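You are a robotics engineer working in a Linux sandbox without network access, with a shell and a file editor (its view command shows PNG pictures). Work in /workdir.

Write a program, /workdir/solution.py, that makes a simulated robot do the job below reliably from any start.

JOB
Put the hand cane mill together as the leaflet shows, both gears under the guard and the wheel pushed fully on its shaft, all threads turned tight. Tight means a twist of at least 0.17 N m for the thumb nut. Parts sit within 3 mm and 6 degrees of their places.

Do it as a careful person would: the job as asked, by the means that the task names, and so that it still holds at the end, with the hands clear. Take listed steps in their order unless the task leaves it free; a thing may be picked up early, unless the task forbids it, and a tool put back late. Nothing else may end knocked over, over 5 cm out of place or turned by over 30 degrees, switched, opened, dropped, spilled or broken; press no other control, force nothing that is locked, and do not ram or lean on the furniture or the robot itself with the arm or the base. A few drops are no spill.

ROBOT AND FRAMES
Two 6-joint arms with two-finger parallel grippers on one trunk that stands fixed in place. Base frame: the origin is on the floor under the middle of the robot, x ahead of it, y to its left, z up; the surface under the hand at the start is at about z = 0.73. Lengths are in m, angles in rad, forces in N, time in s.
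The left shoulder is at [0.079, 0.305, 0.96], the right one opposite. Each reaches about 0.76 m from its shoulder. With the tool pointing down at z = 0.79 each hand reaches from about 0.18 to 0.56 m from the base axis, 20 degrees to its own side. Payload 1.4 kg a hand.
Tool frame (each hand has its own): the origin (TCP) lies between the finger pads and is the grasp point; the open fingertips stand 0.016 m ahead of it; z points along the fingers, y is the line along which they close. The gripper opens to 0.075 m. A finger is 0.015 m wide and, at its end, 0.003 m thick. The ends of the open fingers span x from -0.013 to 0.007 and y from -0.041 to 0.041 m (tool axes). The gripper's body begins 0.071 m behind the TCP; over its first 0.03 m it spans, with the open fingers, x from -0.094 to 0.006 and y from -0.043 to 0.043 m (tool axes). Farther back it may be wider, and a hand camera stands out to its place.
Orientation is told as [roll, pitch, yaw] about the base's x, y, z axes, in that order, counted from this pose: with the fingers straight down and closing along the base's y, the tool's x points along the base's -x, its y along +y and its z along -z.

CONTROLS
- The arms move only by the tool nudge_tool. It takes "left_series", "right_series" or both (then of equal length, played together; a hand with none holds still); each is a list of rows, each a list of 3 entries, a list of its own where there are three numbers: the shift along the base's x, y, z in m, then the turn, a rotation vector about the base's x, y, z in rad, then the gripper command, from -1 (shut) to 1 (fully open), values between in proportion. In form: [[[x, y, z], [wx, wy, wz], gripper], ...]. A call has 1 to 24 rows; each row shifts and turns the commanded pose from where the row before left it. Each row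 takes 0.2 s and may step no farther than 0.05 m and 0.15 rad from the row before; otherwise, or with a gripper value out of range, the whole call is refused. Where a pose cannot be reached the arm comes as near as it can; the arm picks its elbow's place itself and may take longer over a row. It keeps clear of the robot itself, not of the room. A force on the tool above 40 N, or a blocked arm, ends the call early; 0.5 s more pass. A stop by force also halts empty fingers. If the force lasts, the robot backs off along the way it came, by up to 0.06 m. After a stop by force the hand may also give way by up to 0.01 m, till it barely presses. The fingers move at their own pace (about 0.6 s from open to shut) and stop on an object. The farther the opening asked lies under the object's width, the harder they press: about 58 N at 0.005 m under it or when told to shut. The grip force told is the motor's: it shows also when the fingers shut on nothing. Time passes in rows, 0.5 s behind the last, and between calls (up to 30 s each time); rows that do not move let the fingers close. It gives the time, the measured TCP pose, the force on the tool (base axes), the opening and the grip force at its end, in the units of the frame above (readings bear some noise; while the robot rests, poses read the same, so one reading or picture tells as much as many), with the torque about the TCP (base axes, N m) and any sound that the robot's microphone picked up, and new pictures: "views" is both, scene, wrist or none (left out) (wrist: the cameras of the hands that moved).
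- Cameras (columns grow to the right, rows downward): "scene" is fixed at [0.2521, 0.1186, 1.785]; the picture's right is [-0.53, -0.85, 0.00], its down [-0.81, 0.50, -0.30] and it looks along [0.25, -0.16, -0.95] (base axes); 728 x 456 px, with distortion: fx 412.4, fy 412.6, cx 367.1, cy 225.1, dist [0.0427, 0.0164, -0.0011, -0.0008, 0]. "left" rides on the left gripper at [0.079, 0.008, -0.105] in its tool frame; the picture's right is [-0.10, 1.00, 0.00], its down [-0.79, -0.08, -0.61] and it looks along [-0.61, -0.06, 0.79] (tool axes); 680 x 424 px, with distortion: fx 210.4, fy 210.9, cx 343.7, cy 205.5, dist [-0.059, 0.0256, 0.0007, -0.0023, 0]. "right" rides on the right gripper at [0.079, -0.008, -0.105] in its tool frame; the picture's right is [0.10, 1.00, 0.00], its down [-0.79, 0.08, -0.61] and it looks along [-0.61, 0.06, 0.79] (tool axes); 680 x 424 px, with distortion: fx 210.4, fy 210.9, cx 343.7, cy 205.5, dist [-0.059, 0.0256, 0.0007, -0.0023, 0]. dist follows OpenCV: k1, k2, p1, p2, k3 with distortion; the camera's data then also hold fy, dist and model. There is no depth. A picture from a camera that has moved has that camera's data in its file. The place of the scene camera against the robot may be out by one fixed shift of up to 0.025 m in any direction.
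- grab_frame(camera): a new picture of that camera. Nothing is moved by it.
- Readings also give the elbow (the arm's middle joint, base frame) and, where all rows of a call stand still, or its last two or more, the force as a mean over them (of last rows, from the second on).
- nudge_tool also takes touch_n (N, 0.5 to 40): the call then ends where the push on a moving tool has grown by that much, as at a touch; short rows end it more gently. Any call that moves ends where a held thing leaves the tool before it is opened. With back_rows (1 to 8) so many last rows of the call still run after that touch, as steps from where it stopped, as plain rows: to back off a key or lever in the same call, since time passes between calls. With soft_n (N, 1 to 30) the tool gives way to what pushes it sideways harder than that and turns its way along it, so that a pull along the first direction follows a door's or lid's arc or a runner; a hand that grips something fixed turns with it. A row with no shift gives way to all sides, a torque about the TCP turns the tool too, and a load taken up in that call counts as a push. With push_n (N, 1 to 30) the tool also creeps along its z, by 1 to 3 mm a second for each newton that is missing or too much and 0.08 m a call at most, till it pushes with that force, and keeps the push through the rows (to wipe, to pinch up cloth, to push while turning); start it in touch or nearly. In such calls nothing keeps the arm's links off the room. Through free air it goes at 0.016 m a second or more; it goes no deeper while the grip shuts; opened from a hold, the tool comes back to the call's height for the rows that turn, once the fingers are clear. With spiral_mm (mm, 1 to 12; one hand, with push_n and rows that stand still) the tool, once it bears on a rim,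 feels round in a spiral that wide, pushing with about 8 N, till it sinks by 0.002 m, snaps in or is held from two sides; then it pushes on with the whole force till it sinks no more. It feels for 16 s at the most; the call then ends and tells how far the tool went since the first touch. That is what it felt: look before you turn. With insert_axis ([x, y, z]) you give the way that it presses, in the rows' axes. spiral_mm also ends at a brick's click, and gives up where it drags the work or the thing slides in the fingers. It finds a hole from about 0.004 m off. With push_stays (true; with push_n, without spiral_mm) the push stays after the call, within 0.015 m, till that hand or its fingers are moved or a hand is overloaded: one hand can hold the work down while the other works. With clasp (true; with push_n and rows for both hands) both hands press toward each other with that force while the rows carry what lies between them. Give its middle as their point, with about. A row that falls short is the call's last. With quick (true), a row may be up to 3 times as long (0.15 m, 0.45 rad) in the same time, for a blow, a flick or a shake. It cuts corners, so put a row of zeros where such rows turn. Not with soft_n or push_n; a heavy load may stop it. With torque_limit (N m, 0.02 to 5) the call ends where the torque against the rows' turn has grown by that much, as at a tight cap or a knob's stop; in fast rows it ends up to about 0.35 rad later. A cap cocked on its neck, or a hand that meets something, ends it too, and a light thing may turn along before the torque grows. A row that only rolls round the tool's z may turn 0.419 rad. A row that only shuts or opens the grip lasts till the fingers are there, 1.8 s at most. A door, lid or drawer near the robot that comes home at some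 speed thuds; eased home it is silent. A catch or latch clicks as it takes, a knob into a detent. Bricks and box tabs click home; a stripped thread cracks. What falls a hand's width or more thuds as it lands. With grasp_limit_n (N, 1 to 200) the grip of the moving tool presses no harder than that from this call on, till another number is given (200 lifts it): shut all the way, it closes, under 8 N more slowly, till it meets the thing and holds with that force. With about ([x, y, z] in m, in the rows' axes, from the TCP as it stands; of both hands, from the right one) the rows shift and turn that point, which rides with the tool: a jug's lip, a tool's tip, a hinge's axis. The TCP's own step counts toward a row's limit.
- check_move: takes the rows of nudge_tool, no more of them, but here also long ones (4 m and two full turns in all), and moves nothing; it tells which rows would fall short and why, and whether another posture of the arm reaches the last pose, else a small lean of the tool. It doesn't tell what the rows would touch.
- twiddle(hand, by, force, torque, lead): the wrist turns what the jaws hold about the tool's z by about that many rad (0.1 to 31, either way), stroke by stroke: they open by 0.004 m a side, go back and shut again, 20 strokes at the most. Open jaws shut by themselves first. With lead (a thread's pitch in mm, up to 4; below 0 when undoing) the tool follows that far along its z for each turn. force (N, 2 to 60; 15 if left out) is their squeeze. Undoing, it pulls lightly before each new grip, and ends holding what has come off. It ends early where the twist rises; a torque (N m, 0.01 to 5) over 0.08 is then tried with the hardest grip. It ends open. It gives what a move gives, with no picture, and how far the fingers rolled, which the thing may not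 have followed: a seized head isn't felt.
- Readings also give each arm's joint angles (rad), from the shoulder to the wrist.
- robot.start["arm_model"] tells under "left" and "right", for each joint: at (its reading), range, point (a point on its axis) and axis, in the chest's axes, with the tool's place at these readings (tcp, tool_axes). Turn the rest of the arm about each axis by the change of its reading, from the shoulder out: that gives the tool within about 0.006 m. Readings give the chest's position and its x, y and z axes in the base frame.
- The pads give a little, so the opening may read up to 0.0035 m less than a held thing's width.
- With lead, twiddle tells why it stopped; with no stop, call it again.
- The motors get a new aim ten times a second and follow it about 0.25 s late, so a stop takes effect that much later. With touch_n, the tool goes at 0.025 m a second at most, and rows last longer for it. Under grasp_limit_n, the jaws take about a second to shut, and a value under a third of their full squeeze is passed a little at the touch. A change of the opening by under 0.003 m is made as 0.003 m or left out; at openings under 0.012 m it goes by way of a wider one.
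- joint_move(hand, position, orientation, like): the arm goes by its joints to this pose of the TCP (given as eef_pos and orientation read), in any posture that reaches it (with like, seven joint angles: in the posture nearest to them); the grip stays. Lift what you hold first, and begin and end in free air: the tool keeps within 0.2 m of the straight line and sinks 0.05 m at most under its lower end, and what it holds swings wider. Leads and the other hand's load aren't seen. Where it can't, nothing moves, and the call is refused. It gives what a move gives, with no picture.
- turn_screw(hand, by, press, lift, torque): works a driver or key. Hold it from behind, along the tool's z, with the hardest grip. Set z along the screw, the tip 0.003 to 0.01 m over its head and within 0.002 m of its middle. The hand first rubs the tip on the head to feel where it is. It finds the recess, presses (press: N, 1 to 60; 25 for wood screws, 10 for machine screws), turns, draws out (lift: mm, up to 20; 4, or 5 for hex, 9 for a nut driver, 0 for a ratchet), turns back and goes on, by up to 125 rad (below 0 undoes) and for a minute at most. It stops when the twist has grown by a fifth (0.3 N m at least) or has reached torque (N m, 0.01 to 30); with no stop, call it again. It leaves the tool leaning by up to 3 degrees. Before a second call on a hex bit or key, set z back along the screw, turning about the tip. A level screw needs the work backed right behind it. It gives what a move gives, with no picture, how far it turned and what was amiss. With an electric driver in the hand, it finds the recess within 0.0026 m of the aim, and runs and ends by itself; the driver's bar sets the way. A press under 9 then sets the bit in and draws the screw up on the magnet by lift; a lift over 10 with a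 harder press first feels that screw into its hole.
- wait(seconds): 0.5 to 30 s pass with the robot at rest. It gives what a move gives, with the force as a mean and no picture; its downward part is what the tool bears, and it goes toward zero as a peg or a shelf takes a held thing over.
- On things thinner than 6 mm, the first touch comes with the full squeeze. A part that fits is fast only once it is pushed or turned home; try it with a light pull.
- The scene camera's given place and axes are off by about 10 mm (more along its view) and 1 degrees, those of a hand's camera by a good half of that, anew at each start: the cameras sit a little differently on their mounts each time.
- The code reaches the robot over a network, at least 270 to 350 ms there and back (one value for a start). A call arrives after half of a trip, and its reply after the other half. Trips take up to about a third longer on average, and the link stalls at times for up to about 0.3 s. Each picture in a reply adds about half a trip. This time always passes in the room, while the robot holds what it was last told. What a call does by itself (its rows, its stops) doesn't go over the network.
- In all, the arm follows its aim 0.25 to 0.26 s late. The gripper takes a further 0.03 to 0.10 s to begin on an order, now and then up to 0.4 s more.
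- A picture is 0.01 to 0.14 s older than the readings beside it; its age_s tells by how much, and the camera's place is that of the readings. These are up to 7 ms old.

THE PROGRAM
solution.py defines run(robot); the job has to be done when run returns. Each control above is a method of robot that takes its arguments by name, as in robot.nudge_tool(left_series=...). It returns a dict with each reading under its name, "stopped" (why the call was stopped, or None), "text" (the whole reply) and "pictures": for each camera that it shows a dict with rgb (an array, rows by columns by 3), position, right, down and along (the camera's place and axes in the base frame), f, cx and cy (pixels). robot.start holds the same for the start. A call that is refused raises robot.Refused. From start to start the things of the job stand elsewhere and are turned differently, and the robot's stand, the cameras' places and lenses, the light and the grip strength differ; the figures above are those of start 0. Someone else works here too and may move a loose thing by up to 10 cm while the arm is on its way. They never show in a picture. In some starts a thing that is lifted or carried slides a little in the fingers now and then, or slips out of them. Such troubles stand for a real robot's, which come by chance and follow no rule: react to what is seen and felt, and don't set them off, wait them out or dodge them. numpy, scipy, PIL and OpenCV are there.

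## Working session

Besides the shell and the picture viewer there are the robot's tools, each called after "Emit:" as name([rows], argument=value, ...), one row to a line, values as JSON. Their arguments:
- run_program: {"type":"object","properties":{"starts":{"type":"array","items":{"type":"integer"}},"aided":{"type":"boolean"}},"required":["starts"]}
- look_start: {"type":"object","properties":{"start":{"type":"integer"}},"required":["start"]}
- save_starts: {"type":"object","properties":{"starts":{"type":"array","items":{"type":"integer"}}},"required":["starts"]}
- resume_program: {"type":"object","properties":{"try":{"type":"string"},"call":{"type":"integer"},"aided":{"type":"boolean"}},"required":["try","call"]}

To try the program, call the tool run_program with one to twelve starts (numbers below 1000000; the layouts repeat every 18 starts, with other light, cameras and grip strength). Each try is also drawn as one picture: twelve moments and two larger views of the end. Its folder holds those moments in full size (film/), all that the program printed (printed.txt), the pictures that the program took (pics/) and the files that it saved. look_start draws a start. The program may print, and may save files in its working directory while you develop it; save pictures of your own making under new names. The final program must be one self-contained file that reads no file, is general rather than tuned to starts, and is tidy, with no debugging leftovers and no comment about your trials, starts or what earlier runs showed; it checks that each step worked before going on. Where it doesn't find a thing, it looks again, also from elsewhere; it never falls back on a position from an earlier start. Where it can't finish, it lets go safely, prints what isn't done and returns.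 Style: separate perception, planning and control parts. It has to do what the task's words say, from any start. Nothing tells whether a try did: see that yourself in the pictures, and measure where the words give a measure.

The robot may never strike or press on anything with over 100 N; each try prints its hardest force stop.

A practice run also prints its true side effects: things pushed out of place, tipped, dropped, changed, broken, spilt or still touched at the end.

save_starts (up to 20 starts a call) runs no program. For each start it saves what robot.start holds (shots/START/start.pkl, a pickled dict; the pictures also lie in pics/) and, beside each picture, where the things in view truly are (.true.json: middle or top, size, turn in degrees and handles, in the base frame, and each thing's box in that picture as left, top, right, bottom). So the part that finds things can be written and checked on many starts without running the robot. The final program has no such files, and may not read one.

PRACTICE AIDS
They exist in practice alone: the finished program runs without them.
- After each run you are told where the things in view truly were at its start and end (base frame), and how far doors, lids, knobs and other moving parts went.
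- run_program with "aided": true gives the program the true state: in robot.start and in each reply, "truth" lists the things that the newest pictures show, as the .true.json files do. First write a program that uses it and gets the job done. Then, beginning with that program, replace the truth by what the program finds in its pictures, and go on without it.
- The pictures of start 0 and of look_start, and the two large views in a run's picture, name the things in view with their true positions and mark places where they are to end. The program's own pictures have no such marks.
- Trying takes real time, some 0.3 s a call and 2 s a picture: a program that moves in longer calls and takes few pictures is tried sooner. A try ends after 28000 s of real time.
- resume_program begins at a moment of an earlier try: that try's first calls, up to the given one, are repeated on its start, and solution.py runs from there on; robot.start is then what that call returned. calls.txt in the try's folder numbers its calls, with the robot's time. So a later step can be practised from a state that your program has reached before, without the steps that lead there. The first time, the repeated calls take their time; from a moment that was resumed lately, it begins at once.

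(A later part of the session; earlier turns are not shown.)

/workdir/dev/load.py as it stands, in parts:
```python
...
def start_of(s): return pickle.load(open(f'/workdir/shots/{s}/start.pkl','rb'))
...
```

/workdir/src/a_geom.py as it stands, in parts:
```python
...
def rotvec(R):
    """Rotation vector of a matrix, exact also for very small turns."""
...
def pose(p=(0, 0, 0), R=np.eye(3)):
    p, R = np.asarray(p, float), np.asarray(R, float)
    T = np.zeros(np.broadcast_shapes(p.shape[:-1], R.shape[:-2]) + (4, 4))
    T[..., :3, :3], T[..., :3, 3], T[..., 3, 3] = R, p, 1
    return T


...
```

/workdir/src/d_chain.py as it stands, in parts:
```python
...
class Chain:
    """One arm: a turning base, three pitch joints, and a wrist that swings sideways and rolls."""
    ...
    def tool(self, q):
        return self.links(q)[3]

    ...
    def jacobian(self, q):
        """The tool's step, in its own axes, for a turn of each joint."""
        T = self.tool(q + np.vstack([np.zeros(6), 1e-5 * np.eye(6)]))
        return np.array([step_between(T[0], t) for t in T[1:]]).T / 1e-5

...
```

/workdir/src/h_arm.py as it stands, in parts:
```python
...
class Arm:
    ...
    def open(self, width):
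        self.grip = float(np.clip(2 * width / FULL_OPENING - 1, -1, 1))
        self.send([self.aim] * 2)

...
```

```bash
cd /workdir; python - <<'EOF'
exec(open('dev/load.py').read());np.set_printoptions(precision=1)
L=pickle.load(open('runs/008_start7/log.pkl','rb'));st=start_of(7);ch=Chain(st['arm_model']['left'],pose(st['chest position'],np.array(st['chest axes']).T))
q0=L[0]['q']
for l in L:
    if l['tag']=='step': print('%.1f'%l['clock'],'aim %5.1f'%((l['aim'][0]-L[0]['aim'][0])*1e3),'q',(l['q']-q0)*1e3)
for l in L:
    if l['tag']=='press':
        R=ch.tool(l['q'])[:3,:3];tau=ch.jacobian(l['q']).T@np.r_[R.T@l['F'],R.T@l['M']]
        print('z %.1f'%(l['pose'][2,3]*1e3-730),'aimz %.1f'%(ch.tool(l['aim'])[2,3]*1e3-ch.tool(l['q'])[2,3]*1e3),'F',l['F'],'lead',(l['aim']-l['q'])*1e3,'tau',tau*10)
print(L[3]['text'])
EOF
```

```text
19.0 aim   0.0 q [0. 0. 0. 0. 0. 0.]
20.3 aim   2.0 q [ 5.5 -1.3  4.5  0.9  5.   0.5]
21.4 aim   4.0 q [7.  3.9 1.5 4.7 4.9 0. ]
22.5 aim   6.0 q [5.9 4.8 8.2 5.1 4.7 0.9]
23.6 aim   8.0 q [ 9.6  8.2  2.4 13.5  8.7  0.6]
24.6 aim  10.0 q [11.   8.4 11.  12.7  8.5  1. ]
25.8 aim  12.0 q [13.1  9.5 11.6 12.1 11.4  8.1]
26.9 aim  12.0 q [13.   8.9 12.2 11.  11.5  8. ]
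28.0 aim  12.0 q [13.   8.9 12.2 11.  11.5  8. ]
29.0 aim  10.0 q [12.4 10.4  5.  16.8 11.5  7.5]
30.1 aim   8.0 q [10.1  7.8  9.4  6.9 11.6  7.1]
31.1 aim   6.0 q [ 7.4  3.4 10.3  3.4  8.8  5.4]
32.2 aim   4.0 q [7.7 5.6 2.2 8.3 8.8 5.7]
33.2 aim   2.0 q [3.1 2.  3.8 3.2 6.9 4.1]
34.3 aim   0.0 q [3.4 0.3 2.3 0.6 7.  1.4]
35.3 aim  -2.0 q [ 3.4  1.7 -7.1  2.5  7.1  2.4]
36.4 aim  -4.0 q [-0.9 -3.7 -1.3 -4.9  5.2  1.1]
37.4 aim  -6.0 q [ -0.6  -3.9 -12.8  -0.3   4.1  -2.7]
38.5 aim  -8.0 q [-5.6 -6.3 -9.  -5.6  2.1 -5.6]
39.5 aim  -8.0 q [-5.7 -6.4 -8.3 -6.2  2.1 -5.7]
40.6 aim  -8.0 q [-5.7 -6.7 -8.4 -5.8  2.1 -5.7]
41.7 aim   4.0 q [ 4.7 -0.   2.7  0.4  2.9 -2.3]
42.8 aim   4.0 q [ 4.7  0.2  2.8 -0.   2.9 -2.3]
43.8 aim   4.0 q [ 4.8 -0.   3.3 -0.2  2.9 -2.2]
44.9 aim  -8.0 q [ -8.2  -2.1 -16.4  -0.4  -5.2 -11.2]
46.0 aim  -8.0 q [ -7.7  -1.9 -17.2   0.3  -3.2 -10.7]
47.0 aim  -4.0 q [ -5.3  -3.5  -6.6  -1.8  -3.2 -10.3]
48.1 aim  -4.0 q [ -5.1  -3.1  -7.2  -1.5  -3.2 -10.1]
49.1 aim -12.0 q [ -9.2 -11.7 -12.7  -6.4  -5.1 -10.2]
50.2 aim -12.0 q [-10.7 -12.7 -12.7  -5.4  -5.2 -11.7]
51.3 aim -12.0 q [-11.7 -12.2 -13.   -5.6  -5.2 -12.7]
z 22.2 aimz -0.2 F [-0.9, 1.1, 0.6] lead [ 3.   0.2  0.2 -4.   0.3  2. ] tau [-2.3  1.2  4.8  3.5  1.4 -0.1]
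z 19.1 aimz -0.5 F [0.0, 0.3, 0.3] lead [ 1.3  3.7 -2.9  4.6  5.6  1.9] tau [-0.8 -0.7 -0.   0.3  0.3 -0.1]
z 16.3 aimz -0.1 F [-0.9, 1.0, 0.8] lead [-1.5  2.8 -4.5  3.   0.6  1. ] tau [-1.5  0.8  4.6  3.7  1.1 -0.6]
z 14.3 aimz -0.6 F [-0.7, 0.9, 2.8] lead [-1.4  3.9 -3.8  0.2  0.6  1.2] tau [-1.9 -5.5  0.7  3.4  0.6 -0. ]
z 13.8 aimz -2.6 F [-0.8, 0.9, 7.5] lead [-0.9  9.  -1.5 -9.1  0.7  1.7] tau [ -1.8 -17.9  -4.5   5.6   0.4   0. ]
z 13.5 aimz -4.8 F [0.5, 0.2, 13.9] lead [ -1.8  15.1  -0.1 -18.7   0.7   2.7] tau [ -1.3 -38.2 -18.6   4.7   0.3   0.1]
z 12.9 aimz -6.7 F [-0.1, -0.1, 21.2] lead [ -1.2  18.    4.9 -31.6   0.8   1.4] tau [  0.6 -56.7 -25.1   9.1  -0.7  -0. ]
z 12.3 aimz -8.6 F [2.0, -0.2, 25.5] lead [ -1.1  23.    5.9 -42.6   0.9   1.5] tau [ -1.4 -71.8 -38.    7.    0.2  -0.2]
z 22.1 aimz 0.4 F [-1.2, 0.7, 1.3] lead [ 2.8  1.6 -2.7 -3.3  1.6  0.7] tau [ 2.1 -2.3  2.4  1.7 -1.2  0.3]
z 18.6 aimz 0.5 F [-1.2, 1.3, 1.5] lead [ 2.8 -0.3 -0.9 -2.1  2.3  0.4] tau [ 0.4 -1.6  4.4  3.  -0.4  0.4]
z 16.1 aimz 0.5 F [-0.8, 1.0, 1.0] lead [ 2.5 -0.6  1.  -5.7  1.7 -0.8] tau [-0.  -0.9  3.4  2.2  0.1  0. ]
z 15.1 aimz -1.0 F [-1.9, 3.0, 8.0] lead [  2.    4.    3.7 -15.    2.6   0.4] tau [ -1.  -22.   -3.1   1.2   0.1  -0.3]
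z 14.5 aimz -2.8 F [-4.3, 6.6, 17.5] lead [  1.   10.7   3.2 -21.3  -0.5  -1.2] tau [ -2.4 -47.1  -5.4   3.4   0.9  -0.4]
z 14.0 aimz -4.8 F [-5.1, 7.9, 24.7] lead [  1.2  17.9   4.4 -31.7  -0.8  -2. ] tau [ -2.9 -70.  -14.9   1.1   0.9  -0.6]
z 12.3 aimz -5.6 F [-9.0, 11.7, 31.7] lead [ -0.7  21.5   5.  -38.9  -2.6  -1.9] tau [ -0.5 -84.8  -7.7   6.7   0.    0.1]
clock: 22.5
left_eef_pos: [0.3266, 0.1984, 0.7848]
left_orientation: [-0.009, -0.003, -0.342]
left_ft_force: [-0.1, -0.9, 0.1]
left_torque: [0.0, 0.01, -0.02]
left_grip_width: 0.04
left_grasp_force: 0.1
left_joint angles: [0.358, 0.478, 0.0, 2.068, 0.592, 1.562, 0.014]
left_elbow: [0.1919, 0.251, 1.194]
right_eef_pos: [0.3294, -0.2174, 0.9684]
right_orientation: [0.007, -0.002, 0.003]
right_ft_force: [1.3, -0.3, 0.6]
right_torque: [0.02, 0.03, -0.01]
right_grip_width: 0.075
right_grasp_force: 0.0
right_joint angles: [0.255, 0.195, 0.0, 1.656, 1.286, 1.564, 0.251]
right_elbow: [0.129, -0.2821, 1.219]
left joints allow a turn about the tool's z of: [2.094, -2.094]
chest position: [-0.0001, 0.0001, 0.9598]
chest axes: [[1.0, 0.0, 0.0], [0.0, 1.0, 0.0], [0.0, 0.0, 1.0]]
```

```bash
cd /workdir; python - <<'EOF'
exec(open('dev/load.py').read());np.set_printoptions(precision=1)
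L=pickle.load(open('runs/008_start7/log.pkl','rb'));st=start_of(7);ch=Chain(st['arm_model']['left'],pose(st['chest position'],np.array(st['chest axes']).T))
A0=ch.tool(L[0]['aim'])
for l in L:
    if l['tag']=='step':
        A,B=ch.tool(l['aim']),ch.tool(l['q']);R=B[:3,:3];tau=ch.jacobian(l['q']).T@np.r_[R.T@l['F'],R.T@l['M']]
        print('aim',(A-A0)[:3,3]*1e3,'err',(B-A)[:3,3]*1e3,rotvec(B[:3,:3]@A[:3,:3].T)*1e3,'raw-q',(l['raw']-l['q'])*1e3,'tau',tau*10)
EOF
head -30 runs/008_start7/calls.txt | cut -c1-200
```

```text
aim [0. 0. 0.] err [-0.1  0.5 -0.6] [-3.1  0.1  6. ] raw-q [ 0.2  0.4 -0.8 -0.1 -0.1 -0.2] tau [ 1.8  3.4  6.   2.8 -1.2  0.6]
aim [-1.7  0.3 -0.8] err [-0.5  0.1 -0.2] [-1.  -2.8  1. ] raw-q [-0.2  1.8 -1.3 -0.9 -0.  -0.6] tau [-3.1  1.9  0.4 -1.   1.3 -0. ]
aim [-3.3  0.5 -1.5] err [ 0.5 -0.3 -0.2] [-2.9 -2.1 -1. ] raw-q [ 0.2  1.5 -2.3  0.3  2.  -0.2] tau [-1.9 -1.2 -4.6 -3.   0.7  0.3]
aim [-5.   0.8 -2.3] err [-0.5  0.7 -0.7] [-4.2  0.5  1. ] raw-q [ 1.4  0.6  0.1 -1.1  0.2 -1. ] tau [ 2.7 -0.6 -1.  -0.4 -1.5  0.2]
aim [-6.6  1.1 -3. ] err [0.7 0.1 0.4] [-2.4 -0.1 -3. ] raw-q [ 0.6  1.2  0.8 -1.6  0.2  1.2] tau [ 1.2  1.2  5.2  3.7 -0.5 -0.1]
aim [-8.3  1.4 -3.7] err [-0.9  0.6 -0.2] [-3.7  2.6 -3.9] raw-q [-0.8  1.1  1.2 -1.8  0.4  0.8] tau [-0.5 -0.7 -6.2 -4.7  0.2 -0.1]
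aim [-9.9  1.7 -4.4] err [0.3 0.  0.1] [-4.6 -2.4  1.1] raw-q [ 1.1  0.9  0.7 -1.2  0.5 -1.3] tau [-0.8  0.1 -1.4 -1.4  0.1 -0.1]
aim [-9.9  1.7 -4.4] err [0.4 0.  0.1] [-4.9 -3.3  1.1] raw-q [ 1.2  1.5  0.  -0.   0.4 -1.2] tau [ 2.2  2.5  3.5  1.4 -1.6  0.1]
aim [-9.9  1.7 -4.4] err [0.4 0.  0.1] [-4.9 -3.3  1.1] raw-q [ 1.2  1.5  0.  -0.   0.4 -1.2] tau [ 1.6  1.5  2.4  0.9 -1.6  0.8]
aim [-8.3  1.4 -3.7] err [0.1 0.  0.3] [-0.9  1.5  1. ] raw-q [-0.2  0.   1.2 -2.8  0.4 -0.6] tau [ 0.5  1.2  5.4  4.  -0.2  0.3]
aim [-6.6  1.1 -3. ] err [-0.4  0.6 -0.8] [ 0.4 -1.1  3. ] raw-q [ 0.1  1.6 -1.1  2.   0.3 -0.3] tau [ 1.3  2.7  1.9  0.  -1.1  0.3]
aim [-5.   0.8 -2.3] err [-0.7  0.8 -0.7] [-0.8 -1.8  4. ] raw-q [-0.2  0.  -2.1  1.5  0.1 -0.6] tau [ 1.9 -1.8 -7.2 -4.9 -1.   0.5]
aim [-3.3  0.5 -1.5] err [-0.8  0.4 -0.6] [2.9 2.2 4. ] raw-q [-0.5 -0.1  1.  -1.4  0.1  1.1] tau [ 0.4  1.2  1.8  0.8 -0.5  0.1]
aim [-1.7  0.3 -0.8] err [-1.   1.2 -0.9] [2.6 1.3 7.1] raw-q [ 0.1  0.4  1.4 -1.3  2.   0.7] tau [ 0.2  0.6 -4.1 -3.8  0.2  0.2]
aim [0. 0. 0.] err [-1.1  1.  -1. ] [4.5 0.6 4.1] raw-q [-0.1  2.2 -1.  -0.6 -0.1  0.5] tau [-0.6  0.2 -3.5 -2.8  0.1  0.2]
aim [ 1.7 -0.3  0.8] err [ 0.1  0.1 -0.7] [ 6.4 -0.1  5.2] raw-q [-0.1  0.8  0.3 -0.6 -0.2 -0.5] tau [ 0.7  4.2  6.9  3.1 -0.7  0.1]
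aim [ 3.3 -0.5  1.6] err [-0.8  1.2 -1.2] [ 6.1 -1.   8.2] raw-q [ 1.2  0.1 -0.4 -0.1  1.7 -1.2] tau [ 1.3 -1.3 -6.5 -4.8 -0.4  0.3]
aim [ 5.  -0.7  2.4] err [0.8 0.1 0. ] [ 6.7 -2.3  4.3] raw-q [-1.1  0.3 -0.  -1.8 -1.2 -1.5] tau [ 0.8 -0.3 -3.9 -3.  -0.4  0.6]
aim [ 6.6 -1.   3.2] err [-0.3  1.5 -0.9] [ 7.3 -0.3  6.3] raw-q [ 0.8 -0.3  0.2 -1.5 -0.2  0.4] tau [-1.1 -3.5 -8.3 -5.   0.9  0.3]
aim [ 6.6 -1.   3.2] err [-0.4  1.6 -1. ] [ 7.3 -0.3  6.3] raw-q [ 1.  -0.2 -0.5 -0.9 -0.2  0.6] tau [ 2.6 -3.3 -6.6 -3.7 -1.4  0.6]
aim [ 6.6 -1.   3.2] err [-0.4  1.6 -0.9] [ 7.3 -0.3  6.3] raw-q [ 1.   0.1 -0.4 -1.2 -0.2  0.6] tau [-0.4 -0.3 -4.  -3.1  0.5  0.3]
aim [-3.3  0.5 -1.5] err [ 1.8 -0.3  0.5] [-7.1 -8.  -1. ] raw-q [ 0.6  0.4  0.5 -2.4 -0.   0.2] tau [-1.  -3.8 -2.   0.5  1.1 -0.7]
aim [-3.3  0.5 -1.5] err [ 1.8 -0.3  0.4] [-7.1 -8.  -1. ] raw-q [ 0.6  0.2  0.4 -0.  -0.   0.2] tau [-1.1 -0.7 -0.2  0.3  0.5 -0.3]
aim [-3.3  0.5 -1.5] err [ 1.7 -0.3  0.4] [-7.1 -8.  -1. ] raw-q [ 0.5  0.5 -0.1  0.1 -0.   0.1] tau [-1.7 -0.9 -0.2  0.4  0.9 -0. ]
aim [ 6.6 -1.   3.2] err [ 0.6  1.  -0.7] [1.4 3.9 3. ] raw-q [-0.5  0.5  0.6 -1.7  0.1 -0.9] tau [ 2.1  6.4  6.8  1.6 -1.   0.7]
aim [ 6.6 -1.   3.2] err [ 0.8  1.1 -0.6] [3.3 3.2 3.1] raw-q [-1.1  0.3  1.5 -2.4 -0.9 -1.5] tau [-0.1  4.8  2.6 -0.3  0.3  0.3]
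aim [ 3.3 -0.5  1.6] err [ 0.6  1.1 -0.3] [-2.1 -0.2  1. ] raw-q [ 0.5 -0.1  0.8 -1.3 -0.9 -0.9] tau [-0.3  0.8 -4.2 -4.2  0.1  0.2]
aim [ 3.3 -0.5  1.6] err [ 0.7  1.  -0.3] [-2.1 -0.2  1. ] raw-q [ 0.3 -0.4  1.4 -1.5 -0.9 -1.1] tau [ 4.   1.1 -1.9 -2.3 -2.   0.4]
aim [10.  -1.4  4.8] err [-1.1  1.1 -0.4] [5.  2.7 5.2] raw-q [ 0.4  0.2 -0.1 -2.6 -0.  -2. ] tau [ 2.5  2.2  0.8 -0.7 -1.3  0.2]
aim [10.  -1.4  4.8] err [-1.   1.6 -0.1] [5.  2.7 5.2] raw-q [-0.1  1.1  1.9 -3.6  0.1 -0.5] tau [ 0.9  2.2 -0.4 -1.6 -0.3  0.6]
aim [10.  -1.4  4.8] err [-0.8  1.9 -0.2] [5.  2.7 5.2] raw-q [ 1.   0.6  2.3 -3.4  0.1  0.6] tau [-2.5 -3.2 -8.9 -5.5  1.5 -0. ]
1 8.2 s nudge_tool
2 11.3 s nudge_tool
3 11.6 s grab_frame
4 14.3 s nudge_tool
5 14.6 s grab_frame
6 17.0 s nudge_tool
7 17.4 s grab_frame
8 19.0 s nudge_tool
9 20.3 s nudge_tool
10 21.4 s nudge_tool
11 22.5 s nudge_tool
12 23.6 s nudge_tool
13 24.6 s nudge_tool
14 25.8 s nudge_tool
15 26.9 s nudge_tool
16 28.0 s nudge_tool
17 29.0 s nudge_tool
18 30.1 s nudge_tool
19 31.1 s nudge_tool
20 32.2 s nudge_tool
21 33.2 s nudge_tool
22 34.3 s nudge_tool
23 35.3 s nudge_tool
24 36.4 s nudge_tool
25 37.4 s nudge_tool
26 38.5 s nudge_tool
27 39.5 s nudge_tool
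28 40.6 s nudge_tool
29 41.7 s nudge_tool
30 42.8 s nudge_tool
```

```bash
cd /workdir && wc -l src/*.py && cat src/a_geom.py
```

```text
  297 src/a_geom.py
  215 src/b_models.py
  225 src/c_vision.py
   79 src/d_chain.py
  133 src/e_estimate.py
  249 src/f_world.py
  294 src/g_planner.py
  121 src/h_arm.py
 1613 total
"""Puts the hand cane mill together with two soft arms, guided by models fitted to the cameras' pictures."""
import itertools
from collections import namedtuple
from functools import cached_property

import cv2
import numpy as np
from scipy.ndimage import map_coordinates
from scipy.spatial import ConvexHull
from scipy.spatial.transform import Rotation

# ======================================================================================
# Geometry
# ======================================================================================
MM = 1e-3
DEG = np.pi / 180
X, Y, Z = np.eye(3)
SAME = np.eye(4)
TOOL_DOWN = np.diag([-1.0, 1.0, -1.0])
TABLE = 0.73
NEAR_EDGE = 0.18
FAR_ENOUGH = 0.024


def norm(v):
    return np.linalg.norm(v, axis=-1)


def unit(v):
    return v / (norm(v)[..., None] + 1e-12)


def ramp(value, low, high):
    return np.clip((value - low) / (high - low), 0, 1)


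def wrap(angle, period=2 * np.pi):
    return (angle + period / 2) % period - period / 2


def skew(v):
    return np.array([[0, -v[2], v[1]], [v[2], 0, -v[0]], [-v[1], v[0], 0]])


def rot(vector):
    return cv2.Rodrigues(np.array(vector, float))[0]


def turns(axis, angles):
    """Rotation matrices about one unit axis, for an angle or an array of them."""
    K, angles = skew(axis), np.asarray(angles, float)[..., None, None]
    return np.eye(3) + np.sin(angles) * K + (1 - np.cos(angles)) * (K @ K)


def rotvec(R):
    """Rotation vector of a matrix, exact also for very small turns."""
    s = 0.5 * np.array([R[2, 1] - R[1, 2], R[0, 2] - R[2, 0], R[1, 0] - R[0, 1]])
    sine, cosine = norm(s), 0.5 * (np.trace(R) - 1)
    if cosine < -0.9:
        return cv2.Rodrigues(np.ascontiguousarray(R))[0].ravel()
    return s * (np.arctan2(sine, cosine) / sine if sine > 1e-9 else 1.0)


def aligning(a, b):
    """The smallest rotation that takes direction a to direction b."""
    a, b = unit(np.asarray(a, float)), unit(np.asarray(b, float))
    axis = np.cross(a, b)
    if norm(axis) < 1e-6:
        axis = np.cross(a, X if abs(a[0]) < 0.9 else Y)
    return rot(unit(axis) * np.arccos(np.clip(a @ b, -1, 1)))


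def orthonormal(R):
    u, _, vt = np.linalg.svd(R)
    return u @ vt


def pose(p=(0, 0, 0), R=np.eye(3)):
    p, R = np.asarray(p, float), np.asarray(R, float)
    T = np.zeros(np.broadcast_shapes(p.shape[:-1], R.shape[:-2]) + (4, 4))
    T[..., :3, :3], T[..., :3, 3], T[..., 3, 3] = R, p, 1
    return T


def flat_pose(x, y, z, yaw=0.0):
    return pose((x, y, z), turns(Z, yaw))


def mm_pose(x, y, z, R=np.eye(3)):
    return pose(np.array([x, y, z]) * MM, R)


def inv(T):
    R = np.swapaxes(T[..., :3, :3], -1, -2)
    return pose(-(R @ T[..., :3, 3:])[..., 0], R)


def apply(T, points):
    """Points moved by a pose; by each of them if T is an array of poses."""
    shift = T[:3, 3] if T.ndim == 2 else T[..., None, :3, 3]
    return np.asarray(points) @ np.swapaxes(T[..., :3, :3], -1, -2) + shift


def shifted(T, shift):
    return pose(T[..., :3, 3] + shift, T[..., :3, :3])


def stepped(T, step):
    """The pose shifted by step[:3] and turned by step[3:], both in its own axes."""
    return T @ pose(step[:3], rot(step[3:]))


def step_between(A, B):
    D = inv(A) @ B
    return np.r_[D[:3, 3], rotvec(D[:3, :3])]


def blend(A, B, share):
    return stepped(A, share * step_between(A, B))


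def carried(T):
    """Maps a step of a parent to the step of a child that sits at T in it."""
    R = T[:3, :3].T
    return np.block([[R, -R @ skew(T[:3, 3])], [np.zeros((3, 3)), R]])


def heading(T):
    return np.arctan2(T[1, 0], T[0, 0])


def scatter(shift, turn, R=np.eye(3)):
    """Covariance of a step, from deviations in mm and degrees along axes that R takes the step's axes to."""
    sigma = np.r_[np.ones(3) * shift * MM, np.ones(3) * turn * DEG]
    B = np.kron(np.eye(2), R)
    return B.T @ np.diag(sigma ** 2) @ B


def square_root(covariance):
    values, vectors = np.linalg.eigh(covariance)
    return vectors * np.sqrt(np.maximum(values, 0))


def thinned(points, spacing):
    return points[np.sort(np.unique(np.round(points / spacing).astype(int), axis=0, return_index=True)[1])]


# Convex solids are given by their corners, in millimetres.
def box(x0, x1, y0, y1, z0, z1):
    return np.array(list(itertools.product((x0, x1), (y0, y1), (z0, z1))), float)


def block(x0, x1, y0, y1, z0, z1, bevel, drop):
    """A box whose top edges are chamfered."""
    top = box(x0 + bevel, x1 - bevel, y0 + bevel, y1 - bevel, z1, z1)[::2]
    return np.vstack([box(x0, x1, y0, y1, z0, z1 - drop), top])


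def lathe(profile, axis=2, at=(0, 0, 0), sides=24, phase=0.0, arc=None):
    """A convex body of revolution from (radius, height) pairs."""
    angles = phase + np.arange(sides) * 2 * np.pi / sides if arc is None else np.linspace(*arc, sides // 2 + 1)
    rings = [np.c_[r * np.cos(angles), r * np.sin(angles), np.full(len(angles), h)] for r, h in profile]
    return np.roll(np.vstack(rings), axis - 2, axis=1) + at


def basin(x, y, radius, wall, floor, height):
    """The floor and the wall pieces of a dish with round corners."""
    ring = [np.array([[i * (x - radius) + r * np.cos(a), j * (y - radius) + r * np.sin(a), z]
                      for r in (radius, radius - wall) for z in (0, height)])
            for k, (i, j) in enumerate(((1, 1), (-1, 1), (-1, -1), (1, -1)))
            for a in np.linspace(k, k + 1, 5) * np.pi / 2]
    inner = np.array([piece[2] for piece in ring])
    return [np.vstack([inner, inner + Z * floor])] + [np.vstack([ring[i - 1], ring[i]]) for i in range(len(ring))]


def turned(points, angle, axis=Z):
    return points @ turns(axis, angle).T


def painted(paint, solids):
    return [(solid, paint) for solid in solids]


class Shape:
    """A union of painted convex solids less some cut-outs."""

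    def __init__(self, solids, cuts=(), step=1.5):
        self.corners = [np.asarray(v, float) * MM for v, _ in solids]
        self.paints = np.array([paint for _, paint in solids])
        self.hulls = [ConvexHull(v) for v in self.corners + [np.asarray(v, float) * MM for v in cuts]]
        self.faces = [np.unique(h.equations.round(7), axis=0) for h in self.hulls]
        planes = np.tile([0.0, 0.0, 0.0, -1.0], (len(self.faces), max(map(len, self.faces)), 1))
        for padded, face in zip(planes, self.faces):
            padded[:len(face)] = face
        self.planes, self.cut_planes = planes[:len(solids)], planes[len(solids):]
        self.centres = np.array([(v.min(0) + v.max(0)) / 2 for v in self.corners])
        self.radii = np.array([norm(v - c).max() for v, c in zip(self.corners, self.centres)])
        self.vertices = np.vstack(self.corners)
        self.low, self.high = self.vertices.min(0), self.vertices.max(0)
        self.middle = (self.low + self.high) / 2
        self.radius = norm(self.vertices - self.middle).max()
        self.step = step * MM
        self.skins = {}

    @cached_property
    def edges(self):
        """Points along the creases and along the seams of round faces, which can become silhouettes."""
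        rows = []
        for index, hull in enumerate(self.hulls):
            for f, (triangle, neighbours) in enumerate(zip(hull.simplices, hull.neighbors)):
                for k, g in enumerate(neighbours):
                    na, nb = hull.equations[f, :3], hull.equations[g, :3]
                    if g > f and na @ nb < 0.9995:
                        a, b = hull.points[triangle[k - 1]], hull.points[triangle[k - 2]]
                        count = int(round(norm(a - b) / self.step + 0.3))
                        rows += [(*(a + (b - a) * (i + 0.5) / count), *(b - a), *na, *nb, index) for i in range(count)]
        rows = np.array(rows)
        points, along, na, nb, solid = rows[:, :3], unit(rows[:, 3:6]), rows[:, 6:9], rows[:, 9:12], rows[:, 12]
        smooth, whole = (na * nb).sum(1) > 0.9, solid < len(self.corners)
        filled = np.mean([self.contains(points + 0.15 * MM * (na * np.cos(a) + np.cross(along, na) * np.sin(a)))
                          for a in (np.arange(24) + 0.5) * np.pi / 12], axis=0)
        crease = (abs(filled - 0.5) > 0.05) & (filled > 0.02) & (filled < 0.98)
        keep = np.where(smooth, (filled < 0.52) & (filled > 0.3) & whole, crease)
        paints = self.paints[np.where(whole, solid, 0).astype(int)]
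        return Edges(points[keep], along[keep], np.stack([na, nb], axis=1)[keep], smooth[keep], paints[keep])

    @cached_property
    def marks(self):
        """Points well inside the solids, with their paints."""
        rows = [np.c_[c + 0.65 * (v - c), np.full(len(v), paint)]
                for v, c, paint in zip(self.corners, (v.mean(0) for v in self.corners), self.paints)]
        return thinned(np.vstack(rows), self.radius / 5)

    def skin(self, spacing):
        """Points all over the solids' surfaces, about spacing millimetres apart."""
        if spacing not in self.skins:
            points = [self.vertices]
            for hull in self.hulls[:len(self.corners)]:
                for corners in hull.points[hull.simplices]:
                    count = int(1.5 * norm(corners - np.roll(corners, 1, 0)).max() / (spacing * MM)) + 1
                    i, j = np.triu_indices(count + 1)
                    points.append(np.c_[i, j - i, count - j] / count @ corners)
            self.skins[spacing] = thinned(np.vstack(points), spacing * MM)
        return self.skins[spacing]

    def contains(self, points):
        inside = np.zeros(len(points), bool)
        for planes, centre, radius in zip(self.planes, self.centres, self.radii):
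            near = np.flatnonzero(((points - centre) ** 2).sum(1) <= radius ** 2)
            inside[near] |= (points[near] @ planes[:, :3].T + planes[:, 3]).max(1) < 0
        for planes in self.cut_planes:
            inside &= (points @ planes[:, :3].T + planes[:, 3]).max(1) > 0
        return inside

    @cached_property
    def field(self):
        """Origin, cell size and values of a grid of distances from the solids."""
        cell = max(1.5 * MM, self.radius / 70)
        origin = self.low - FAR_ENOUGH
        values = np.full(np.ceil((self.high + FAR_ENOUGH - origin) / cell).astype(int) + 1, FAR_ENOUGH, np.float32)
        for corners, faces in zip(self.corners, self.faces):
            low, high = corners.min(0), corners.max(0)
            part = tuple(slice(int((a - FAR_ENOUGH - o) / cell), int((b + FAR_ENOUGH - o) / cell) + 1)
                         for a, b, o in zip(low, high, origin))
            x, y, z = axes = [(o + i * cell).astype(np.float32) for o, i in zip(origin, np.ogrid[part])]
            outside = np.sqrt(sum((v - np.clip(v, a, b)) ** 2 for v, a, b in zip(axes, low, high)))
            depth = np.where(outside > 0, outside, -1).astype(np.float32)
            for a, b, c, d in faces.astype(np.float32):
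                np.maximum(depth, a * x + b * y + (c * z + d), out=depth)
            np.minimum(values[part], depth, out=values[part])
        return origin, cell, values

    def distance(self, points):
        """Each point's distance from the solids, negative inside and FAR_ENOUGH at most."""
        origin, cell, values = self.field
        return map_coordinates(values, ((points - origin) / cell).T, order=1, cval=FAR_ENOUGH)

    def cast(self, origin, rays, shrink=0.0):
        """Distance along each unit ray to the first solid (inf for none), and that solid's paint."""
        reach, paint = np.full(len(rays), np.inf), np.zeros(len(rays), int)
        to = self.middle - origin
        near = np.flatnonzero(to @ to - np.maximum(rays @ to, 0) ** 2 < self.radius ** 2)
        if len(near):
            to = self.centres - origin
            i, j = np.nonzero((to ** 2).sum(1) - np.maximum(rays[near] @ to.T, 0) ** 2 < self.radii ** 2)
            i = near[i]
            height = (self.planes[..., :3] @ origin + self.planes[..., 3] + shrink)[j]
            rate = (self.planes[j, :, :3] @ rays[i, :, None])[..., 0] + 1e-12
            t = -height / rate
            enter = np.where(rate < 0, t, 0).max(1)
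            hit = np.flatnonzero((enter > 0) & (enter < np.where(rate > 0, t, np.inf).min(1)))
            hit = hit[np.argsort(-enter[hit])]
            reach[i[hit]], paint[i[hit]] = enter[hit], self.paints[j[hit]]
        return reach, paint


Edges = namedtuple('Edges', 'points along normals smooth paints')
```

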